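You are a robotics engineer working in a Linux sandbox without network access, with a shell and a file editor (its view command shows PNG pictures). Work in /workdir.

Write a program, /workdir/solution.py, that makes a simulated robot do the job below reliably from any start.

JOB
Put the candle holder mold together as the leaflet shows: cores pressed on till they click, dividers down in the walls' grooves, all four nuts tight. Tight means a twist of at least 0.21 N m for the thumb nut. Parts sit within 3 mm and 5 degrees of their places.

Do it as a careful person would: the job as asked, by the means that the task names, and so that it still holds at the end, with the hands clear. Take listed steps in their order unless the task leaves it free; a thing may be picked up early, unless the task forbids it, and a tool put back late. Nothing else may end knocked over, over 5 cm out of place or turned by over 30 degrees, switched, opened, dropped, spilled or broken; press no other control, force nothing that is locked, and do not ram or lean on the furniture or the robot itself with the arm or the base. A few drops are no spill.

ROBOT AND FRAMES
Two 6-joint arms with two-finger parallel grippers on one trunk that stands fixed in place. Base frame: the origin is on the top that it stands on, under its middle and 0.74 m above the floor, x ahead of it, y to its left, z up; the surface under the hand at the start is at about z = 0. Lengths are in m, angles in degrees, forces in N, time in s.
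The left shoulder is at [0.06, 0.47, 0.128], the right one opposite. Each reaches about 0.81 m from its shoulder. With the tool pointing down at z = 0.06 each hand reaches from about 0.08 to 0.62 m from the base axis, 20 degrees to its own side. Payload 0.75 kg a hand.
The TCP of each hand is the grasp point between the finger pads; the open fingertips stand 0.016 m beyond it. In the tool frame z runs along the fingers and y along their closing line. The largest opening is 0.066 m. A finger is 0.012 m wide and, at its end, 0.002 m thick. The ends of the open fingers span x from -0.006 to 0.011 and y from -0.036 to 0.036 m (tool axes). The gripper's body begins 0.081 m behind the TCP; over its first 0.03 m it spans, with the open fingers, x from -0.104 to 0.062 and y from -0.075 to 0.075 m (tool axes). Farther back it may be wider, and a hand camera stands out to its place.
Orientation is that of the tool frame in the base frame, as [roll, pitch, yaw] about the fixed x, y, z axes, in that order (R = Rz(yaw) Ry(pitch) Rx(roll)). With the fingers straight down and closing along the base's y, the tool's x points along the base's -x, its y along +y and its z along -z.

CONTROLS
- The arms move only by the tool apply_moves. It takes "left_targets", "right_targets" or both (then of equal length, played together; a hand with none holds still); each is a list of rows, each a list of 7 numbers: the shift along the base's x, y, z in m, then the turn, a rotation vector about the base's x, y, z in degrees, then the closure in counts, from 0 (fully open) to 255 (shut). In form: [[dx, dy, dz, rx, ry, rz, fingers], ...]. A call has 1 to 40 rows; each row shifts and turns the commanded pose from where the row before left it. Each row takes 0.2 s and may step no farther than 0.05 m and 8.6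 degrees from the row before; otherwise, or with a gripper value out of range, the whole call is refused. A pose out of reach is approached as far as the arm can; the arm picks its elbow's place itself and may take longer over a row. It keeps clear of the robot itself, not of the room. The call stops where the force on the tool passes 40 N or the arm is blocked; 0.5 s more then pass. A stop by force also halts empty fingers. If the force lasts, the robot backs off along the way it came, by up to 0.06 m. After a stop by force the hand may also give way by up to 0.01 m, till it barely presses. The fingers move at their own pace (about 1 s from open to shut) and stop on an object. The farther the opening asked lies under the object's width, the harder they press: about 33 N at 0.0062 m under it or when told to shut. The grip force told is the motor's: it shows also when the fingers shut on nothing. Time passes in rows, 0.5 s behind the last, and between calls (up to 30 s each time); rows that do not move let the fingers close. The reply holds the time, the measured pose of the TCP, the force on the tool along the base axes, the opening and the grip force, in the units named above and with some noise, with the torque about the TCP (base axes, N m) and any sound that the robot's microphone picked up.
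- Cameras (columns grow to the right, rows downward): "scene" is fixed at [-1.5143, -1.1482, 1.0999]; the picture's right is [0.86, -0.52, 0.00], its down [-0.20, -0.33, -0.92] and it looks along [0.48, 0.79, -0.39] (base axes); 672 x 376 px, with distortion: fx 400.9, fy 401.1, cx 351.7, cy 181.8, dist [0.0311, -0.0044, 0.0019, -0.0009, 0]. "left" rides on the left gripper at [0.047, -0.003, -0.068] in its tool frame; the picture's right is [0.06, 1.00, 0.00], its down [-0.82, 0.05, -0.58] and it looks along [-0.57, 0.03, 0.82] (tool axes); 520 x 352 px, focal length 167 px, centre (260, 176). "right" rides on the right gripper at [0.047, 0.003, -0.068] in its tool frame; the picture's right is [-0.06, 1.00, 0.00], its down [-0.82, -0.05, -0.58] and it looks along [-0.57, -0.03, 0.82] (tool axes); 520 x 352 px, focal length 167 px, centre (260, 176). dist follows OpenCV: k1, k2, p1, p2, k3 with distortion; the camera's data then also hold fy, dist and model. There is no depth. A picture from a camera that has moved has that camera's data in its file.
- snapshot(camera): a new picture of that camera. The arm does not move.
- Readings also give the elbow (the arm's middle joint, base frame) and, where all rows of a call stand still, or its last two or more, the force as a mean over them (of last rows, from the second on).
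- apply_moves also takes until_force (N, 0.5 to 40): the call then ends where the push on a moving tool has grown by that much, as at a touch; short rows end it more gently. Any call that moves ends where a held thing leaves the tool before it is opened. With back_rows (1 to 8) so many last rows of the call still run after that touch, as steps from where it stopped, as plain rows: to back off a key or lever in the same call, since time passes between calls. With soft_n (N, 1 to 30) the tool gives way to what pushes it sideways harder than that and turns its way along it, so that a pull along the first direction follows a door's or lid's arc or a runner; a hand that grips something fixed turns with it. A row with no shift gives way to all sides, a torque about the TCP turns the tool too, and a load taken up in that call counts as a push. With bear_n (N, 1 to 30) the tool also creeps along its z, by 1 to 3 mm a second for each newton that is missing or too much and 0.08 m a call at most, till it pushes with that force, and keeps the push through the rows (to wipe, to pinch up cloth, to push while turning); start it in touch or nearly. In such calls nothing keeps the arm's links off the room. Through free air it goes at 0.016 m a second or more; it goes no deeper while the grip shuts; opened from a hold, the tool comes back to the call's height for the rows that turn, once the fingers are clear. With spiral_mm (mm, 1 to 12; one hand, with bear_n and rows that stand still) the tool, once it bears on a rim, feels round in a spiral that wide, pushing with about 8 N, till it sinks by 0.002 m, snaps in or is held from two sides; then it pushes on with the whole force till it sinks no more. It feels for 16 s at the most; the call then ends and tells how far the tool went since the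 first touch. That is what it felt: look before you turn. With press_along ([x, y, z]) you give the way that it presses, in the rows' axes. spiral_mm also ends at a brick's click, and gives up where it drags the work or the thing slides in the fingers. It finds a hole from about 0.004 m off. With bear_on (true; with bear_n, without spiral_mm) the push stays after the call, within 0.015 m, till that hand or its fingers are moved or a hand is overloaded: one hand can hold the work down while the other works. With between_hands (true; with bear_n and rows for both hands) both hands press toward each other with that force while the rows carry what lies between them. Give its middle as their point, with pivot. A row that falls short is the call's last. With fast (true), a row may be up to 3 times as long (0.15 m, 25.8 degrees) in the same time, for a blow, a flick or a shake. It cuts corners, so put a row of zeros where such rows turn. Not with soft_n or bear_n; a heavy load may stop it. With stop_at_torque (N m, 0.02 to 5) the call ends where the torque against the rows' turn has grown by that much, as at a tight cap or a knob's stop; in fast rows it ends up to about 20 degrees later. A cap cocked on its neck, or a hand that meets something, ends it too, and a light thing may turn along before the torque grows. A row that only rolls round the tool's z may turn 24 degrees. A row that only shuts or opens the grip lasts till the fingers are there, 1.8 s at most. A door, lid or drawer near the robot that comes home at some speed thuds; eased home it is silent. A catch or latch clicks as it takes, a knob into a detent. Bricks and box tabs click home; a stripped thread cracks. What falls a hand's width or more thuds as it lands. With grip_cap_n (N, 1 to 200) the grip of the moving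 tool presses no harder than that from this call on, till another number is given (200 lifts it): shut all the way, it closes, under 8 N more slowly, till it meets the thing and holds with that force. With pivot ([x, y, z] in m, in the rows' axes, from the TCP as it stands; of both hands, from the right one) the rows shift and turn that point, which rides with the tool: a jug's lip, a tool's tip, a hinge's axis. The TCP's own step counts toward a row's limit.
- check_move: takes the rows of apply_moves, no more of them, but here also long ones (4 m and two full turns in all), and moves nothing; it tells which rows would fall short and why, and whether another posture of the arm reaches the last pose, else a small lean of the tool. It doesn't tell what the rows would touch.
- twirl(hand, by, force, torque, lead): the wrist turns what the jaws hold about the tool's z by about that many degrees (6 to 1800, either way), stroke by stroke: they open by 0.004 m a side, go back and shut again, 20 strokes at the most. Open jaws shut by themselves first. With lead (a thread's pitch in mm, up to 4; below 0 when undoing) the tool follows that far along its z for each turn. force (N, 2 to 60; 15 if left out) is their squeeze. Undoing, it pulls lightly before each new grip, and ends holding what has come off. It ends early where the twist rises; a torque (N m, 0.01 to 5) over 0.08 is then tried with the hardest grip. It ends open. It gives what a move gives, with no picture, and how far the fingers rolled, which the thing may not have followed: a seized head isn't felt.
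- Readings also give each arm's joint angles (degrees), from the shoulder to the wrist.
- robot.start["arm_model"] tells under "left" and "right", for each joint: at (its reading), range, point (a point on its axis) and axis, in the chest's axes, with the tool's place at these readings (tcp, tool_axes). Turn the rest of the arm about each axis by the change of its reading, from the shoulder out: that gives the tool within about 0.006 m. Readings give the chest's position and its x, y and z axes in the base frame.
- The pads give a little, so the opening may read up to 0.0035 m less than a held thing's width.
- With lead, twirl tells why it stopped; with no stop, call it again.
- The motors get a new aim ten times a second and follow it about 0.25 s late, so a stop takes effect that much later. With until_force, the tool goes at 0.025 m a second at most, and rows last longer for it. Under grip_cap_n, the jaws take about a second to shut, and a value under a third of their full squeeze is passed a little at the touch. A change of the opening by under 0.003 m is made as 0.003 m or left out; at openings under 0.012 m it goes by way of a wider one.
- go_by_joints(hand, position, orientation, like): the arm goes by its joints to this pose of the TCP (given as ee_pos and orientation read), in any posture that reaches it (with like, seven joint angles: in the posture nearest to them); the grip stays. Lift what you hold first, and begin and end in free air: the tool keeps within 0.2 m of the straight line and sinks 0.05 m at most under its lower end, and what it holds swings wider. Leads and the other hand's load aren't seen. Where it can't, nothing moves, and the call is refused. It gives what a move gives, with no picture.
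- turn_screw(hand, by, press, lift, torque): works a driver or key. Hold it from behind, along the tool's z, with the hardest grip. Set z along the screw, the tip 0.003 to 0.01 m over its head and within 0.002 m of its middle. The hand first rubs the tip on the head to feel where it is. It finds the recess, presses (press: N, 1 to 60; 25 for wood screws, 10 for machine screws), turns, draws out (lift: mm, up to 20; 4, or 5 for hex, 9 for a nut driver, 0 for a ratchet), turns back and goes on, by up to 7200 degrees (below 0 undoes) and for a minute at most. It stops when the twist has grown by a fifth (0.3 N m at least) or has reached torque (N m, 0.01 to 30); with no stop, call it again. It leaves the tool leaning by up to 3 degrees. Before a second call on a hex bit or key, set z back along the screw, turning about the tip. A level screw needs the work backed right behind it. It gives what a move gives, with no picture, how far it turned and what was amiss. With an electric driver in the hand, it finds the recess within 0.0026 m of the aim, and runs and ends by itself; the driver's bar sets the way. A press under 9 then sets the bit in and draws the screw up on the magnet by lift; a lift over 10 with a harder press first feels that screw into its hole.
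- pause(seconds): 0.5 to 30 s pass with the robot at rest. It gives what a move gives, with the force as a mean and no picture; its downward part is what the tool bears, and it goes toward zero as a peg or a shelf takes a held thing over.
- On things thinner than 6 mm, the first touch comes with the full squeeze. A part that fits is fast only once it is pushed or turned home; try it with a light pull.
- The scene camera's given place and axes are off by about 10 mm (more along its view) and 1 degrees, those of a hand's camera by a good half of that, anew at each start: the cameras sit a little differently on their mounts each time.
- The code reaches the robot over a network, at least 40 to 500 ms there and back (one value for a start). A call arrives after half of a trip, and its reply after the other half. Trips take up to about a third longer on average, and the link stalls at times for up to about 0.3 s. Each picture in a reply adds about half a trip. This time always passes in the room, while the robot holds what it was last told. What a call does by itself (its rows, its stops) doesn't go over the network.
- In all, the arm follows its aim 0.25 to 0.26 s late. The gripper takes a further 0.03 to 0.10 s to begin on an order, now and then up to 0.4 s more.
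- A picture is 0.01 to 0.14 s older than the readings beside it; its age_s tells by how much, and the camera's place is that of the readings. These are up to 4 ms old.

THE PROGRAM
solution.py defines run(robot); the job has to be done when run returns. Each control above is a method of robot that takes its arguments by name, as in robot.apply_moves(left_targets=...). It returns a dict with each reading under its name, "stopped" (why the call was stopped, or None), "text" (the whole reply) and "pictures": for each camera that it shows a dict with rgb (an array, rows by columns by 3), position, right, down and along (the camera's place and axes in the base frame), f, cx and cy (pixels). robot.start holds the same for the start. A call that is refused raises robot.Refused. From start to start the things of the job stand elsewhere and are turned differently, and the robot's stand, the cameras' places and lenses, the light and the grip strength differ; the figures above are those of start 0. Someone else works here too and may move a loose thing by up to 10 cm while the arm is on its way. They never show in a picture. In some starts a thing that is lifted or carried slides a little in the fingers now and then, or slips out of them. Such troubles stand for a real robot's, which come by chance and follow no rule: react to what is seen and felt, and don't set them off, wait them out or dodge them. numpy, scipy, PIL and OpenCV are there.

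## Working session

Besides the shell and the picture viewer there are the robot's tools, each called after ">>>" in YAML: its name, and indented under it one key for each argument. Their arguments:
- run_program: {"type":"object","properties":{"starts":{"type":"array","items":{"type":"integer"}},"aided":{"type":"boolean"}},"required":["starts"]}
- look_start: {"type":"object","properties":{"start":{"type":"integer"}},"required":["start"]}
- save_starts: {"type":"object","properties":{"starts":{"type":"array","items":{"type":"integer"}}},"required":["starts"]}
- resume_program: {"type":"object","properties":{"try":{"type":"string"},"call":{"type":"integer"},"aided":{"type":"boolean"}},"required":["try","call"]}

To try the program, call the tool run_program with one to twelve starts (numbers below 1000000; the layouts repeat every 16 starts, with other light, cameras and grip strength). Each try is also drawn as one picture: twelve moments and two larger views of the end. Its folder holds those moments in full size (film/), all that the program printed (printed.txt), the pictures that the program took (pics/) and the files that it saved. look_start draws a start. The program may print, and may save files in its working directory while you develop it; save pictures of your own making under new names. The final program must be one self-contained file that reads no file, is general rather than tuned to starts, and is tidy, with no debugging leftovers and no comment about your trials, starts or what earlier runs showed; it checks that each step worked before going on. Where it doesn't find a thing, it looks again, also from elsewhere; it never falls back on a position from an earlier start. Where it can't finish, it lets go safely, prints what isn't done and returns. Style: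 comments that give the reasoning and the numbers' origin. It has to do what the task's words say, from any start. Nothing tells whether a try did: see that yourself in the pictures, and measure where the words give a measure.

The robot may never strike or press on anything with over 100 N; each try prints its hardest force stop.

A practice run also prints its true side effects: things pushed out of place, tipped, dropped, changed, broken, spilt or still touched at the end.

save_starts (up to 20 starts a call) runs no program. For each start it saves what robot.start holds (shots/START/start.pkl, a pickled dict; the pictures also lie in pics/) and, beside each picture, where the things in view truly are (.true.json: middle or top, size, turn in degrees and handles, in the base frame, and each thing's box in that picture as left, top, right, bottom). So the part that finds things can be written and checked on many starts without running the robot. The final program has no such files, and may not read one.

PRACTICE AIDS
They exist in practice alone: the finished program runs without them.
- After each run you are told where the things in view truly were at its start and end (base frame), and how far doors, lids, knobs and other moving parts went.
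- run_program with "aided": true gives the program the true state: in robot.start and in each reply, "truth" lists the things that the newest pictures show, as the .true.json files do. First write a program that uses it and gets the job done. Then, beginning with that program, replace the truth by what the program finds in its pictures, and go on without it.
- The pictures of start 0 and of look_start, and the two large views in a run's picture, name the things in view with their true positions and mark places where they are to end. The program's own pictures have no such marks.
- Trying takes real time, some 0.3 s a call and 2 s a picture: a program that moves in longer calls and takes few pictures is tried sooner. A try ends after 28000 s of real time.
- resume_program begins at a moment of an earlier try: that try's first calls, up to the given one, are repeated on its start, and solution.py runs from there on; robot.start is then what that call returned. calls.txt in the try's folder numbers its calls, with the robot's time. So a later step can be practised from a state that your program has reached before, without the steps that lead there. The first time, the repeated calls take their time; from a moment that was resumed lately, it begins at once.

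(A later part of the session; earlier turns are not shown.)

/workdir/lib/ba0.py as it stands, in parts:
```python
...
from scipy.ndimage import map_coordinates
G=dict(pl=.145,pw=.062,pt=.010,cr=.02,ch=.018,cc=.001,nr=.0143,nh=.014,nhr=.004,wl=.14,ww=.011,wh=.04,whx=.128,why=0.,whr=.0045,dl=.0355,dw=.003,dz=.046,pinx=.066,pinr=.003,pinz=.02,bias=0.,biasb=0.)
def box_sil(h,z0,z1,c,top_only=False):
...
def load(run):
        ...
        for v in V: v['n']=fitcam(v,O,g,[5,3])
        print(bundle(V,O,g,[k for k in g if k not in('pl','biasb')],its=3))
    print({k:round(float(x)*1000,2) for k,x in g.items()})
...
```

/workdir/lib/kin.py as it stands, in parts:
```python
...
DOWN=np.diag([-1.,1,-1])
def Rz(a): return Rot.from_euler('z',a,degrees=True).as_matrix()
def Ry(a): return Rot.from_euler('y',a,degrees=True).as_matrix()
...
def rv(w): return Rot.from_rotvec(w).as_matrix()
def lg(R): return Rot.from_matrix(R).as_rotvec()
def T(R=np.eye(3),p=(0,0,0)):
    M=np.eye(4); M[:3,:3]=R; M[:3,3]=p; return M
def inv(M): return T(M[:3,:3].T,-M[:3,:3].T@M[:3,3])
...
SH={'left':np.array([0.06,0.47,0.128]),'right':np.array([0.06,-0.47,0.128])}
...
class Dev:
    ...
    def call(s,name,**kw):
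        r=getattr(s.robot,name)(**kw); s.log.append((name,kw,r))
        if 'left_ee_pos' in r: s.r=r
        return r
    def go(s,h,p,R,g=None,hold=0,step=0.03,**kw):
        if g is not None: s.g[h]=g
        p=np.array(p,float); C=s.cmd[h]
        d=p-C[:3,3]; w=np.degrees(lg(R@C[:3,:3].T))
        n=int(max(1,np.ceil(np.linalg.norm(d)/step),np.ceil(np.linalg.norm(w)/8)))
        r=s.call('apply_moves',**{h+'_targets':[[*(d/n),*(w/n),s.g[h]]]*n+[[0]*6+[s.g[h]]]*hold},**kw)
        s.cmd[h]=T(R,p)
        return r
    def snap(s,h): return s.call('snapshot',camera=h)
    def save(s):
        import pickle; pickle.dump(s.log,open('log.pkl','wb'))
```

View /workdir/tmp/a.png

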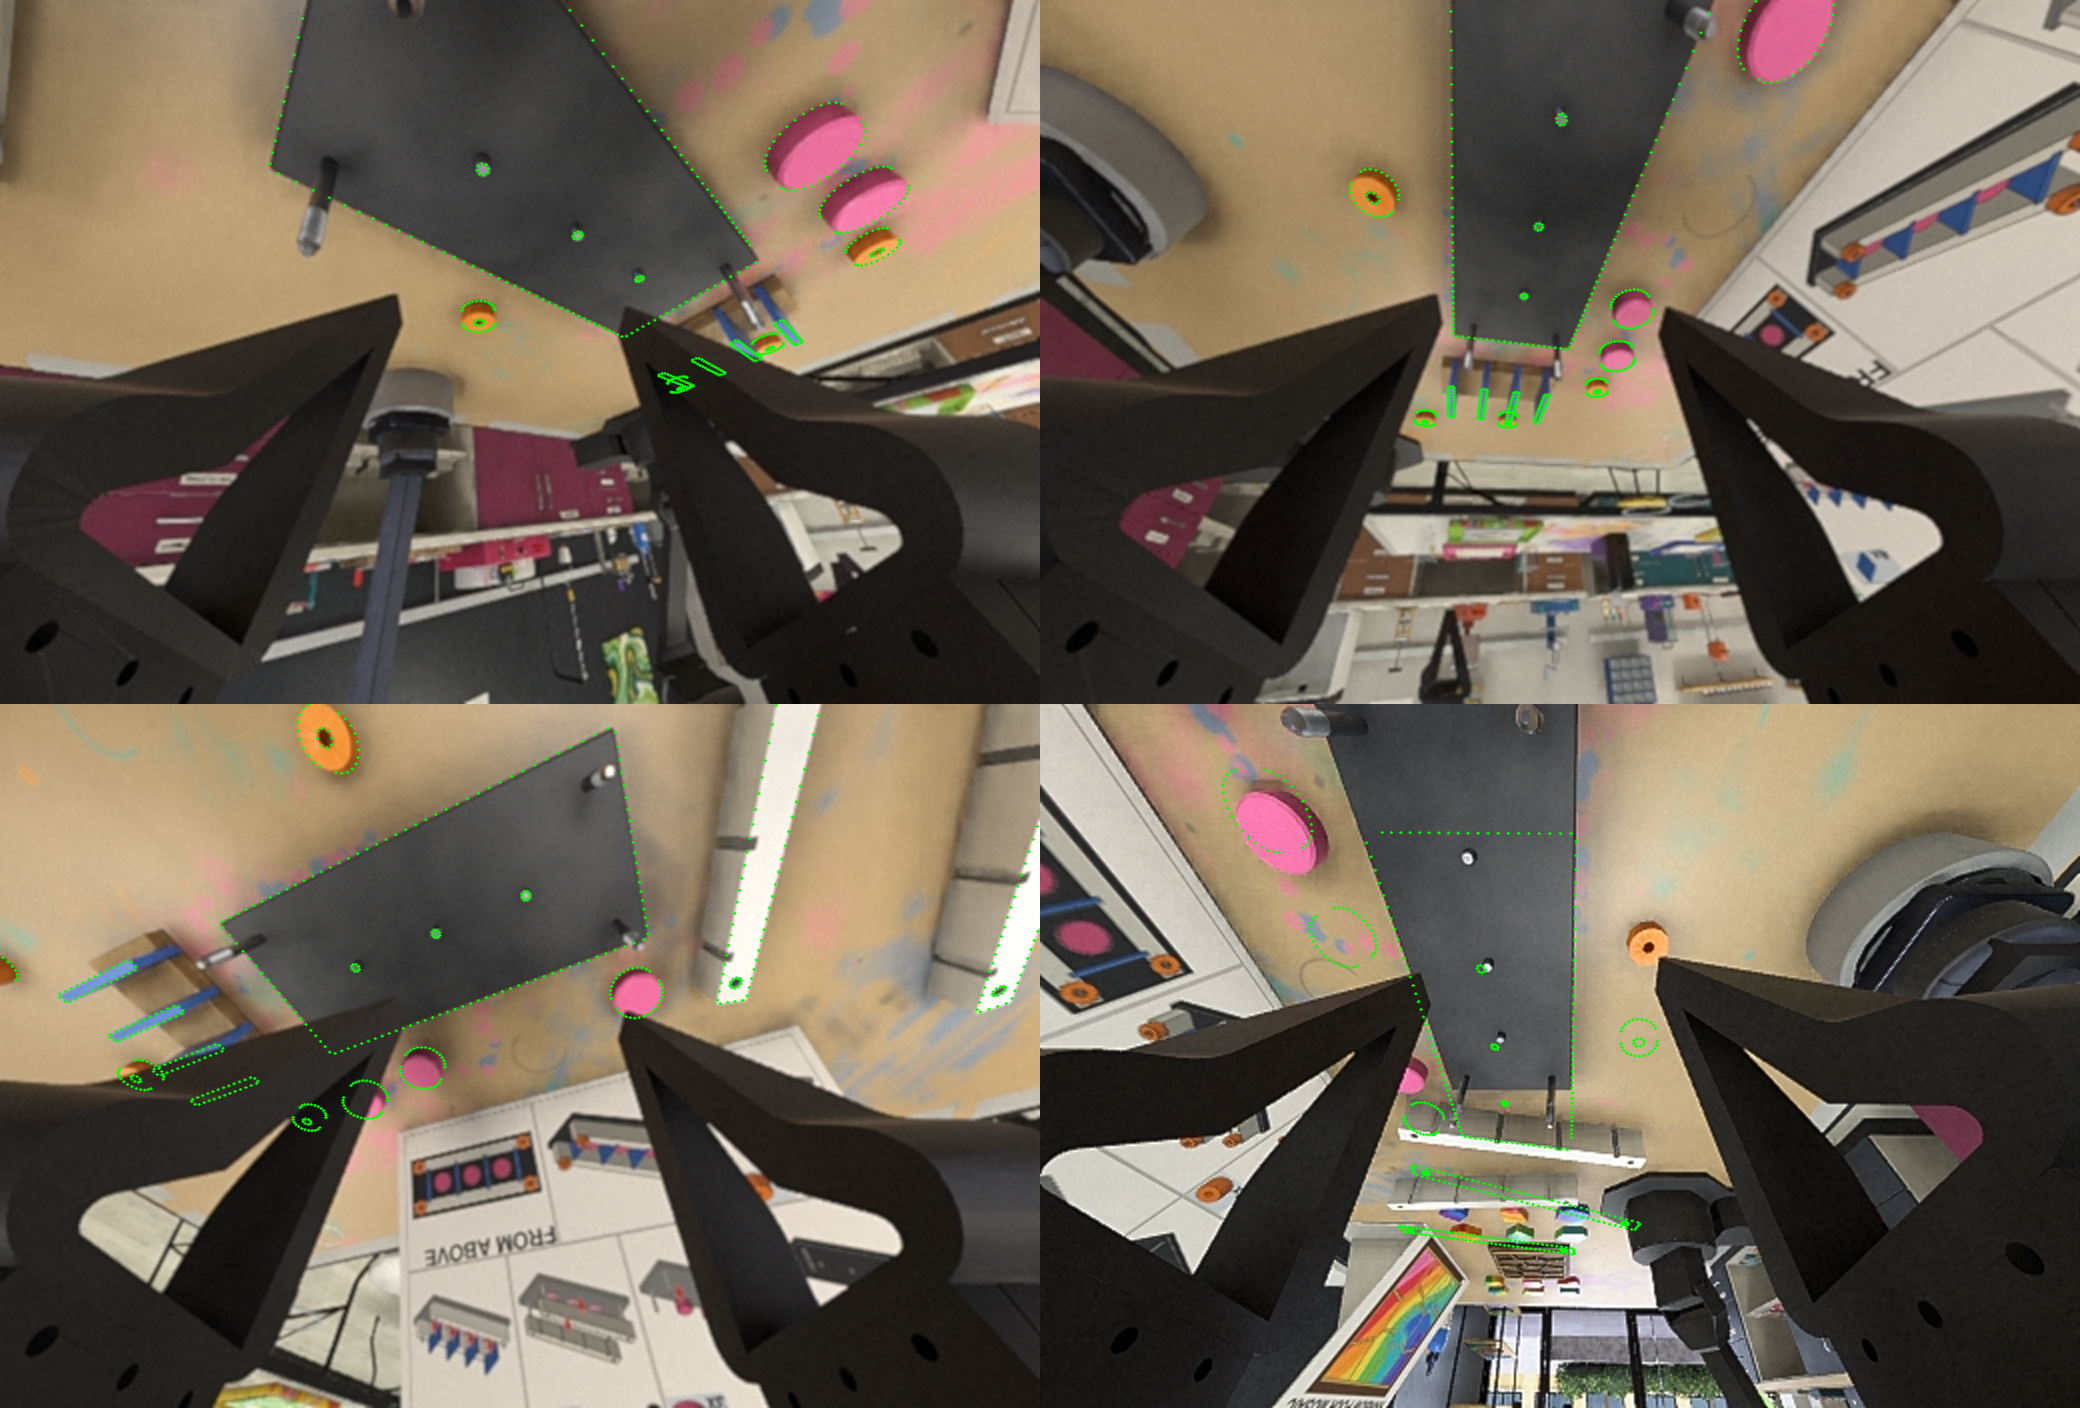

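```bash
cd /workdir; python3 - <<'E'
import re
s=open('lib/ba0.py').read()
s=s.replace("pt=.010","pt=.015").replace("whx=.128","whx=.1245").replace("pinx=.066","pinx=.069").replace("pinz=.02,","pinz=.024,").replace("nr=.0143","nr=.014").replace("whr=.0045","whr=.004")
s=s.replace("not in('pl','biasb')","not in('pl','biasb','wh','dz')")
open('lib/ba0.py','w').write(s)
E
for s in 0 1 12; do python3 lib/ba0.py runs/004_start$s | tail -2; done
cat > tools/err.py <<'E'
import sys; sys.path.insert(0,'lib')
from ba0 import *
np.set_printoptions(precision=1,suppress=True,linewidth=200)
V,O,g=pickle.load(open(sys.argv[1]+'/ba.pkl','rb'))
for v in V:
    if v['n'][0]/v['n'][1]<.75: continue
    X=inv(v['tool'])@v['C0']; Tt=v['C']@inv(X); D=inv(v['tool'])@Tt
    print(v['h'][0],v['q'][[0,1,3,4,5,6]].round(0),'w:',(Tt[:3,3]-v['tool'][:3,3])*1000,np.degrees(lg(Tt[:3,:3]@v['tool'][:3,:3].T)),' t:',np.degrees(lg(D[:3,:3])), X[:3,3]*1000)
E
python3 tools/err.py runs/004_start12
```

```text
0.13030596542999423
{'pl': 145.0, 'pw': 61.96, 'pt': 15.69, 'cr': 19.37, 'ch': 15.62, 'cc': -0.41, 'nr': 13.82, 'nh': 12.76, 'nhr': 4.25, 'wl': 139.57, 'ww': 10.94, 'wh': 40.0, 'whx': 123.76, 'why': 0.01, 'whr': 4.18, 'dl': 36.06, 'dw': 3.43, 'dz': 46.0, 'pinx': 68.99, 'pinr': 2.78, 'pinz': 24.54, 'bias': 216.28, 'biasb': 0.0}
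0.12337309494332702
{'pl': 145.0, 'pw': 61.93, 'pt': 15.68, 'cr': 19.39, 'ch': 15.99, 'cc': -0.32, 'nr': 13.66, 'nh': 13.16, 'nhr': 4.32, 'wl': 139.68, 'ww': 11.02, 'wh': 40.0, 'whx': 123.8, 'why': -0.03, 'whr': 4.2, 'dl': 36.2, 'dw': 3.37, 'dz': 46.0, 'pinx': 69.08, 'pinr': 2.83, 'pinz': 24.46, 'bias': 163.81, 'biasb': 0.0}
0.13917201244916225
{'pl': 145.0, 'pw': 61.98, 'pt': 15.3, 'cr': 19.42, 'ch': 16.03, 'cc': -0.26, 'nr': 13.87, 'nh': 12.95, 'nhr': 4.1, 'wl': 139.68, 'ww': 10.98, 'wh': 40.0, 'whx': 123.89, 'why': -0.05, 'whr': 4.03, 'dl': 35.97, 'dw': 3.34, 'dz': 46.0, 'pinx': 69.07, 'pinr': 2.84, 'pinz': 24.14, 'bias': 151.3, 'biasb': 0.0}
l [  27.  -14.  105.   16.   93. -122.] w: [5.4 4.2 2.3] [-0.   0.8 -1.2]  t: [ 0.7 -0.8  1. ] [ 47.1  -1.8 -68.5]
l [  47.   12.   96.   27.   67. -106.] w: [5.9 6.  1.8] [ 0.1  0.3 -1.5]  t: [ 0.8 -0.3  1.2] [ 47.1  -1.9 -68.7]
l [ 34.  10.  85.  25.  97. -96.] w: [5.1 6.6 1.5] [ 0.   0.3 -1.2]  t: [ 0.8 -0.   1. ] [ 47.   -1.8 -68.9]
l [ 48.  21.  68.  21.  89. -74.] w: [5.9 8.3 1.9] [ 0.5  0.1 -1.4]  t: [0.8 0.5 1.1] [ 46.6  -2.  -68.9]
l [ 54.  19.  78.   7.  74. -62.] w: [4.8 9.3 2.8] [ 0.8  0.1 -1.2]  t: [0.6 0.6 1.1] [ 46.6  -1.9 -68.5]
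l [ 54. -17. 118.  19.  64. -58.] w: [ 4.7 10.7  1.2] [ 0.7  0.1 -1.3]  t: [0.7 0.6 1.1] [ 46.3  -2.  -68.4]
l [ 58.  35.  49.   4.  96. -36.] w: [ 3.7 10.2  3.7] [ 0.9  0.  -1.1]  t: [0.1 1.  1.1] [ 46.4  -1.7 -68.8]
l [ 62.  34.  46.   2.  97. -24.] w: [ 2.8 11.   3.7] [ 1.1 -0.3 -1.1]  t: [-0.2  1.1  1.1] [ 45.9  -2.3 -68.6]
l [ 61.   4.  94.   3.  64. -19.] w: [ 2.4 11.4  1.1] [ 1.3 -0.1 -0.9]  t: [-0.1  1.2  1.1] [ 46.2  -2.2 -68.7]
l [ 34.   7.  85.  13.  73. -36.] w: [-0.3  9.7  0.6] [ 1.1  0.3 -1.2]  t: [0.3 1.2 1.1] [ 46.1  -2.5 -68.3]
l [60. 26. 70.  0. 74.  1.] w: [ 0.4 10.8  3.2] [ 1.5  0.  -1. ]  t: [-0.6  1.3  1.1] [ 46.   -2.5 -68.5]
l [62. 33. 55.  6. 99. 12.] w: [ 0.7 10.1  5.6] [ 1.3  0.2 -1.3]  t: [-0.9  1.2  1.1] [ 46.2  -2.9 -68.7]
l [58. 12. 88.  3. 68. 17.] w: [-1.2 10.4  1.8] [ 1.6  0.1 -1.1]  t: [-0.9  1.3  1.1] [ 45.9  -3.1 -68.7]
l [ 53.  36.  45.   2. 109.  21.] w: [-1.8  8.7  6. ] [ 1.3  0.5 -1.2]  t: [-1.1  1.1  1.1] [ 46.4  -3.1 -68.8]
l [60. 18. 71.  0. 90. 37.] w: [-2.4  9.3  3.9] [ 1.6  0.4 -1.1]  t: [-1.3  1.   1.1] [ 46.4  -3.  -68.8]
l [63. 39. 49.  3. 99. 49.] w: [-2.1  8.1  6. ] [ 1.6  0.6 -1.2]  t: [-1.5  0.9  1.1] [ 46.1  -3.1 -68.7]
l [ 79. -30. 128. -21.  67.  81.] w: [-1.7  8.2  0. ] [ 2.   0.1 -0.3]  t: [-1.8  0.3  1. ] [ 46.3  -3.7 -68.4]
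l [57.  8. 94. -0. 68. 61.] w: [-3.9  7.1  2.6] [ 1.7  0.7 -1. ]  t: [-1.7  0.7  1.1] [ 46.5  -3.7 -68.6]
l [57. 11. 76.  9. 96. 71.] w: [-3.4  6.4  4.8] [ 1.4  0.8 -1.4]  t: [-1.7  0.4  1.1] [ 46.5  -3.5 -69. ]
l [ 77.  -9. 112. -14.  73. 104.] w: [-2.4  6.   2.2] [ 1.9  0.4 -0.6]  t: [-1.7 -0.2  1.1] [ 46.8  -3.6 -68.5]
l [60. 13. 80. -2. 82. 91.] w: [-3.6  4.6  3.6] [ 1.6  1.  -1. ]  t: [-1.8  0.1  1.1] [ 47.2  -3.6 -68.8]
l [ 71.  30.  46.  -6. 117. 108.] w: [-2.8  3.7  5.5] [ 1.5  1.2 -0.8]  t: [-1.7 -0.2  1. ] [ 46.8  -4.  -68.8]
r [  54.   25.   72.   22.   77. -101.] w: [-7.1 -1.3  8.3] [-0.2  1.8 -2.9]  t: [ 0.1 -1.   3.3] [ 48.2   4.  -67.8]
r [ 60.  42.  38.   5. 104. -79.] w: [-8.4  2.7  7.3] [ 0.4  0.9 -3.3]  t: [-0.  -1.3  3.3] [ 48.6   3.5 -67.9]
r [ 67.  31.  64.   3.  86. -66.] w: [-8.2  3.8  7.2] [ 0.8  1.  -3.3]  t: [-0.1 -1.4  3.3] [ 48.6   4.  -67.5]
r [ 52.   3. 101.  19.  66. -78.] w: [-7.4  2.2  8. ] [ 0.6  1.7 -3. ]  t: [ 0.  -1.2  3.3] [ 48.9   3.5 -68.3]
r [ 59. -17. 109.  16.  77. -57.] w: [-6.1  3.5  8.8] [ 0.7  1.8 -3.1]  t: [-0.3 -1.3  3.3] [ 49.    3.5 -68. ]
r [ 63.  35.  56.  12.  87. -24.] w: [-2.8  8.2  8.7] [ 0.8  0.8 -3.4]  t: [-0.5 -1.4  3.3] [ 49.    3.4 -68. ]
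r [61. 13. 81. -4. 73. -8.] w: [-2.8  8.6  7.3] [ 2.   0.7 -3. ]  t: [-0.7 -1.3  3.4] [ 49.1   2.8 -68.2]
r [53.  7. 98.  9. 56. -9.] w: [-0.8  6.9  9.6] [ 1.7  1.  -3.2]  t: [-0.5 -1.3  3.5] [ 48.9   2.8 -68.2]
r [73. 36. 39.  0. 89. 23.] w: [ 0.4  7.8 10. ] [ 1.6  0.8 -3.2]  t: [-0.8 -1.1  3.4] [ 48.8   2.5 -67.9]
r [ 64.  24.  66. -14.  84.  22.] w: [0.3 9.8 6.9] [ 2.2 -0.3 -2.9]  t: [-0.8 -1.1  3.4] [ 49.1   2.4 -67.9]
r [69. 29. 50.  1. 90. 37.] w: [3.5 7.5 8.7] [ 1.5  0.3 -3.3]  t: [-0.9 -1.   3.4] [ 48.9   2.4 -68. ]
r [54. 22. 74.  2. 81. 30.] w: [5.  8.6 6.8] [ 1.1 -0.5 -3.4]  t: [-0.8 -1.   3.4] [ 48.8   2.1 -68. ]
r [ 55.  31.  44.   4. 104.  41.] w: [6.2 7.1 6.7] [ 1.  -0.5 -3.4]  t: [-0.9 -1.   3.3] [ 48.7   2.  -67.8]
r [ 77.  37.  46. -18. 102.  67.] w: [4.4 7.4 7.4] [ 1.9 -1.  -2.7]  t: [-1.  -0.7  3.2] [ 48.4   1.9 -68. ]
r [ 58.  36.  46.   4. 108.  64.] w: [8.4 6.1 4.7] [ 0.4 -1.2 -3.3]  t: [-0.9 -0.8  3.3] [ 48.1   1.5 -67.8]
r [71. 17. 78. -4. 88. 84.] w: [7.2 4.  6.9] [ 1.  -0.9 -3.2]  t: [-0.9 -0.5  3.3] [ 48.2   1.8 -67.9]
r [70. 33. 57. -6. 99. 90.] w: [8.  3.8 6.3] [ 0.7 -1.4 -3.1]  t: [-0.8 -0.5  3.3] [ 48.1   1.8 -67.8]
r [51. 28. 56. 13. 98. 84.] w: [9.  0.7 4.3] [-0.3 -0.7 -3.4]  t: [-0.9 -0.7  3.3] [ 48.    2.2 -68.3]
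r [ 60.  37.  43.   4.  99. 101.] w: [ 8.2 -0.3  6. ] [ 0.1 -0.9 -3.3]  t: [-0.9 -0.6  3.3] [ 47.6   2.1 -68. ]
```

```bash
cd /workdir; cat >> lib/kin.py <<'E'
def frames(h,q):
    """joint points, axes (6) and tool pose from 7 readings"""
    q=np.radians(np.asarray(q,float)); sg=1 if h=='right' else -1
    p=SH[h].copy(); R=np.eye(3); P=[];A=[]
    for ax,ang,off in (((0,0,sg),q[0],(0,0,0)),((0,1,0),q[1],(.06,0,.3)),((0,1,0),q[3],(0,0,.3)),((0,0,sg),q[4],(0,0,0)),((0,1,0),q[5],(0,0,0)),((0,0,sg),q[6],(0,0,.2))):
        ax=np.array(ax,float); P.append(p); A.append(R@ax); R=R@rv(ax*ang); p=p+R@off
    return np.array(P),np.array(A),T(R,p)
E
cat > tools/err2.py <<'E'
import sys; sys.path.insert(0,'lib')
from ba0 import *
from scipy.optimize import least_squares
np.set_printoptions(precision=2,suppress=True,linewidth=200)
for run in sys.argv[1:]:
  V,O,g=pickle.load(open(run+'/ba.pkl','rb'))
  V=[v for v in V if v['n'][0]/v['n'][1]>.75]
  for v in V: v['P'],v['A'],v['fk']=frames(v['h'],v['q'])
  for h in SH:
    vs=[v for v in V if v['h']==h]
    d=np.array([np.r_[(v['tool'][:3,3]-v['fk'][:3,3])*1000,np.degrees(lg(v['fk'][:3,:3].T@v['tool'][:3,:3]))] for v in vs]); print('tool-fk',d.mean(0),d.std(0))
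    # reported camera = tool*X + world offset
    A=np.vstack([np.c_[v['tool'][:3,:3],np.eye(3)] for v in vs]); b=np.concatenate([v['C0'][:3,3]-v['tool'][:3,3] for v in vs]); x=np.linalg.lstsq(A,b,rcond=None)[0]; print('cam',x*1000,(A@x-b).std()*1000)
    def grav(v):
        P,A=v['P'],v['A']; t=v['fk'][:3,3]
        ms=[(1.0,(P[1]+P[2])/2,1),(1.0,(P[2]+P[3])/2,2),(1.0,(P[3]+t)/2,5)]
        return np.array([sum(A[j]@np.cross(c-P[j],[0,0,-9.8*m]) for m,c,k in ms if k>=j) for j in range(6)])
    for v in vs: v['g']=grav(v)
    def res(x,mode):
        out=[]
        for v in vs:
            dq=x[:6]+(x[6:12]*v['g'] if mode>0 else 0); M=np.eye(4)
            for j in range(6): R=rv(v['A'][j]*dq[j]); M=M@T(R,v['P'][j]-R@v['P'][j])
            C=T(rv(x[21:24]),x[18:21])@M@v['C0']@T(rv(x[15:18]),x[12:15]); D=inv(C)@v['C']; out.append(np.r_[D[:3,3]*1000,np.degrees(lg(D[:3,:3]))*3])
        return np.r_[np.concatenate(out),x*np.r_[[5]*12,[30]*3,[20]*3,[100]*3,200,200,20]]
    for mode in(0,1):
        s=least_squares(res,np.zeros(24),args=(mode,),loss='soft_l1',f_scale=.5); r=s.fun[:-24].reshape(-1,6)/[1,1,1,3,3,3]; x=s.x
        print(run[-3:],h,mode,'rms',r.std(0),'off',np.degrees(x[:6]),'comp',np.degrees(x[6:12]),'mount',x[12:15]*1000,np.degrees(x[15:18]),'base',x[18:21]*1000,np.degrees(x[21:]))
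E
python3 tools/err2.py runs/004_start{0,1,12}
```

```text
tool-fk [-0.19  0.3   0.49 -0.   -0.05 -0.05] [0.26 0.2  0.26 0.05 0.04 0.06]
cam [ 47.05  -2.77 -68.5    0.65   0.39   0.25] 0.12897048758068524
rt0 left 0 rms [0.82 0.5  0.29 0.09 0.13 0.05] off [ 0.32  0.01 -0.18 -0.52 -0.22 -0.46] comp [ 0.  0.  0. -0.  0. -0.] mount [ -0.46  -0.67 -11.26] [-0.57 -0.56 -0.43] base [-0.07 -0.24  0.75] [-0.11  0.08  0.01]
rt0 left 1 rms [0.78 0.5  0.26 0.09 0.13 0.05] off [ 0.35  0.38  0.18 -0.51 -0.27 -0.54] comp [ 0.   -0.03 -0.11  0.12  0.25  0.  ] mount [ -0.33  -0.55 -11.26] [-0.59 -0.58 -0.42] base [-0.22 -0.1   1.37] [-0.1   0.1   0.12]
tool-fk [-0.13 -0.36  0.3  -0.   -0.02  0.05] [0.23 0.18 0.3  0.03 0.04 0.04]
cam [ 47.05   2.84 -68.57   0.64  -0.36   0.08] 0.14374534464737038
rt0 right 0 rms [0.4  0.48 0.41 0.08 0.05 0.06] off [ 0.83  0.09  0.07 -2.9  -0.08 -3.01] comp [-0.  0.  0. -0. -0. -0.] mount [-5.91  3.83 -8.09] [ 0.46  0.26 -0.06] base [-0.5   3.19  0.03] [-0.05  0.06 -0.05]
rt0 right 1 rms [0.38 0.45 0.44 0.07 0.05 0.06] off [ 0.81 -0.03  0.4  -2.9  -0.04 -2.99] comp [ 0.    0.01 -0.07  0.19  0.24  0.  ] mount [-5.89  3.62 -7.84] [ 0.44  0.26 -0.07] base [-0.49  3.57  0.28] [-0.    0.05 -0.03]
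tool-fk [-0.1   0.34  0.53 -0.02 -0.05 -0.05] [0.24 0.21 0.27 0.05 0.04 0.05]
cam [ 47.04  -2.83 -68.4   -0.24  -1.05   0.38] 0.1854436319190929
rt1 left 0 rms [0.31 0.24 0.26 0.05 0.06 0.04] off [-1.5  -0.18 -0.02  1.96  2.48  1.12] comp [ 0.  0. -0. -0. -0.  0.] mount [-3.87 -3.54 -6.32] [0.04 0.13 0.09] base [ 1.48  2.69 -0.13] [ 0.    0.17 -0.72]
rt1 left 1 rms [0.3  0.25 0.24 0.05 0.05 0.04] off [-1.52 -0.07  0.45  1.98  2.47  1.1 ] comp [ 0.   -0.01 -0.1   0.24  0.2  -0.  ] mount [-3.89 -3.79 -5.97] [0.01 0.14 0.08] base [1.49 2.57 0.6 ] [-0.03  0.14 -0.73]
tool-fk [-0.2  -0.39  0.37  0.   -0.04  0.05] [0.24 0.18 0.31 0.05 0.05 0.03]
cam [ 47.1    2.8  -68.52  -1.09  -0.2    0.19] 0.18041749406022517
rt1 right 0 rms [0.19 0.28 0.22 0.06 0.04 0.03] off [-0.63 -0.03  0.03  1.57  0.24 -1.74] comp [-0. -0. -0. -0. -0. -0.] mount [ 2.45 -4.6   2.45] [-0.05  0.13 -0.06] base [ 0.56 -1.29  0.93] [0.12 0.09 0.23]
rt1 right 1 rms [0.17 0.27 0.21 0.06 0.05 0.03] off [-0.62  0.02 -0.45  1.59  0.22 -1.72] comp [-0.   -0.    0.1  -0.16  0.02  0.  ] mount [ 2.44 -4.54  2.35] [-0.03  0.14 -0.07] base [ 0.59 -1.65  0.65] [0.08 0.1  0.22]
tool-fk [-0.13  0.38  0.42  0.   -0.06 -0.04] [0.31 0.25 0.31 0.04 0.05 0.06]
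cam [ 47.06  -2.78 -68.5    0.63  -0.74   0.25] 0.1502531910150568
t12 left 0 rms [0.31 0.29 0.36 0.07 0.06 0.06] off [-0.28 -0.26 -0.03 -0.12  1.47 -0.9 ] comp [ 0. -0. -0. -0. -0. -0.] mount [ 1.57 -2.32 -5.28] [0.   0.45 0.35] base [ 0.85  1.61 -0.31] [-0.    0.14 -0.42]
t12 left 1 rms [0.3  0.29 0.37 0.06 0.06 0.05] off [-0.28 -0.17 -0.16 -0.1   1.45 -0.92] comp [-0.   -0.01  0.03  0.21  0.16 -0.  ] mount [ 1.55 -2.51 -4.92] [-0.02  0.46  0.34] base [0.85 1.69 0.36] [-0.01  0.13 -0.41]
tool-fk [-0.14 -0.34  0.46  0.   -0.05  0.04] [0.21 0.18 0.29 0.05 0.06 0.05]
cam [ 48.14   2.93 -67.67  -0.26  -0.99   0.22] 0.15833327202210773
t12 right 0 rms [0.3  0.23 0.19 0.04 0.05 0.04] off [ 0.08 -0.3   0.13  0.15 -0.39  3.17] comp [-0.  0. -0.  0.  0.  0.] mount [ 4.87  7.85 -0.86] [-0.8   0.28  0.4 ] base [-0.11  0.29 -0.41] [-0.03  0.18 -0.04]
t12 right 1 rms [0.29 0.21 0.19 0.03 0.06 0.04] off [ 0.05 -0.4   0.9   0.17 -0.38  3.18] comp [-0.    0.01 -0.16  0.22  0.24  0.  ] mount [ 4.86  7.62 -0.55] [-0.82  0.28  0.4 ] base [-0.1   0.59 -0.12] [-0.    0.16 -0.01]
```

```bash
cd /workdir; cat > solution.py <<'E'
import sys; sys.path.insert(0,'/workdir/lib')
from kin import *
def run(robot):
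    D=Dev(robot)
    print(D.call('check_move',left_targets=[[0,0,0,0,0,0,0]]))
    print(D.call('check_move',left_targets=[[0.1,-0.3,0,0,0,0,0],[0,-0.3,0,0,0,0,0]])['text'])
    print(D.call('check_move',left_targets=[[-0.25,-0.45,-0.1,0,0,0,0],[-0.05,0,0,0,0,0,0],[-0.05,0,0,0,0,0,0]])['text'])
    D.go('left',[0.3,0.1,0.12],Rz(-55)@DOWN)
    D.go('right',[0.3,-0.1,0.12],Rz(90)@Ry(-25)@DOWN); D.snap('right')
    D.go('left',[0.3,0.05,0.12],Rz(0)@DOWN); D.snap('right')
    D.go('left',[0.3,0.05,0.12],Rz(-90)@DOWN); D.snap('right')
    D.go('right',[0.3,-0.3,0.12],Rz(0)@DOWN)
    for g in (0,50,100,150,200,230,255,128,0):
        for h in SH:
            r=D.go(h,D.cmd[h][:3,3],D.cmd[h][:3,:3],g); D.snap(h)
        print(g,r['left_gripper_width'],r['right_gripper_width'],r['right_grasp_force'])
    R=Rz(-90)@DOWN; p=np.array([0.3,0.05,0.14]); D.go('left',p,R)
    for ax in range(3):
        for s in [1]*7+[-1]*14+[1]*7:
            p=p+np.eye(3)[ax]*0.002*s; D.go('left',p,R)
    rng=np.random.default_rng(0)
    for k in range(40):
        p=p+rng.normal(size=3)*[.006,.006,.01]; p[2]=np.clip(p[2],.12,.2); p[1]=max(p[1],0.0); R=rv(rng.normal(size=3)*.015)@R; D.go('left',p,R,hold=k%3)
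        if k%5==0: D.call('pause',seconds=1.0)
    D.save()
E
```

```text
(no output)
```

>>> run_program:
  starts: [12]

```text
start 12: the program ran to its end; ended at 156 s after 180 calls; force stops 0; side effects: none; picture: runs/005_start12/film.png
truly, at the start (base frame, m): mold base plate middle [0.28, 0.026, 0.038], turned -90.0 degrees; grooved mold wall middle [0.267, 0.247, 0.02], turned 168.0 degrees; grooved mold wall middle [0.345, 0.398, 0.02], turned -175.0 degrees; mold divider middle [0.221, -0.205, 0.026], turned -90.0 degrees; mold divider middle [0.257, -0.205, 0.026], turned -90.0 degrees; mold divider middle [0.293, -0.205, 0.026], turned -90.0 degrees; mold divider middle [0.329, -0.205, 0.026], turned -90.0 degrees; round mold core middle [0.387, 0.156, 0.009], turned -87.0 degrees; round mold core middle [0.406, -0.129, 0.009], turned -30.0 degrees; round mold core middle [0.391, -0.053, 0.009], turned 69.0 degrees; thumb nut middle [0.165, 0.017, 0.007], turned 116.0 degrees; thumb nut middle [0.406, -0.202, 0.007], turned -109.0 degrees; thumb nut middle [0.178, -0.327, 0.007], turned -112.0 degrees; thumb nut middle [0.299, -0.314, 0.007], turned 23.0 degrees; poured mosaic piece middle [0.413, 0.506, 0.008], turned -140.0 degrees; poured mosaic piece middle [0.316, 0.506, 0.008], turned -75.0 degrees
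truly, at the end (base frame, m): mold base plate middle [0.28, 0.026, 0.038], turned -90.0 degrees; grooved mold wall middle [0.267, 0.247, 0.02], turned 168.0 degrees; grooved mold wall middle [0.345, 0.398, 0.02], turned -175.0 degrees; mold divider middle [0.221, -0.205, 0.026], turned -90.0 degrees; mold divider middle [0.257, -0.205, 0.026], turned -90.0 degrees; mold divider middle [0.293, -0.205, 0.026], turned -90.0 degrees; mold divider middle [0.329, -0.205, 0.026], turned -90.0 degrees; round mold core middle [0.387, 0.156, 0.009], turned -87.0 degrees; round mold core middle [0.406, -0.129, 0.009], turned -30.0 degrees; round mold core middle [0.391, -0.053, 0.009], turned 69.0 degrees; thumb nut middle [0.165, 0.017, 0.007], turned 116.0 degrees; thumb nut middle [0.406, -0.202, 0.007], turned -109.0 degrees; thumb nut middle [0.178, -0.327, 0.007], turned -112.0 degrees; thumb nut middle [0.299, -0.314, 0.007], turned 23.0 degrees; leaflet middle [0.566, 0.079, 0.133], turned -92.0 degrees; large mixing cup middle [0.57, -0.44, 0.054], turned 131.0 degrees
{'stopped': None, 'text': 'every row is in reach', 'every row is in reach': '', 'pictures': {}}
left hand would fall short: row 1, 2 (row 1: the arm is stretched; short by 0.027 m and 0.0 degrees; no clear posture reaches the last pose from here)
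every row is in reach
0 0.066 0.066 0.0
50 0.0529 0.0529 0.2
100 0.04 0.04 0.1
150 0.0269 0.0269 0.1
200 0.014 0.014 0.1
230 0.006 0.006 0.0
255 0.0 0.0 25.8
128 0.0329 0.0329 0.1
0 0.066 0.066 0.0
```

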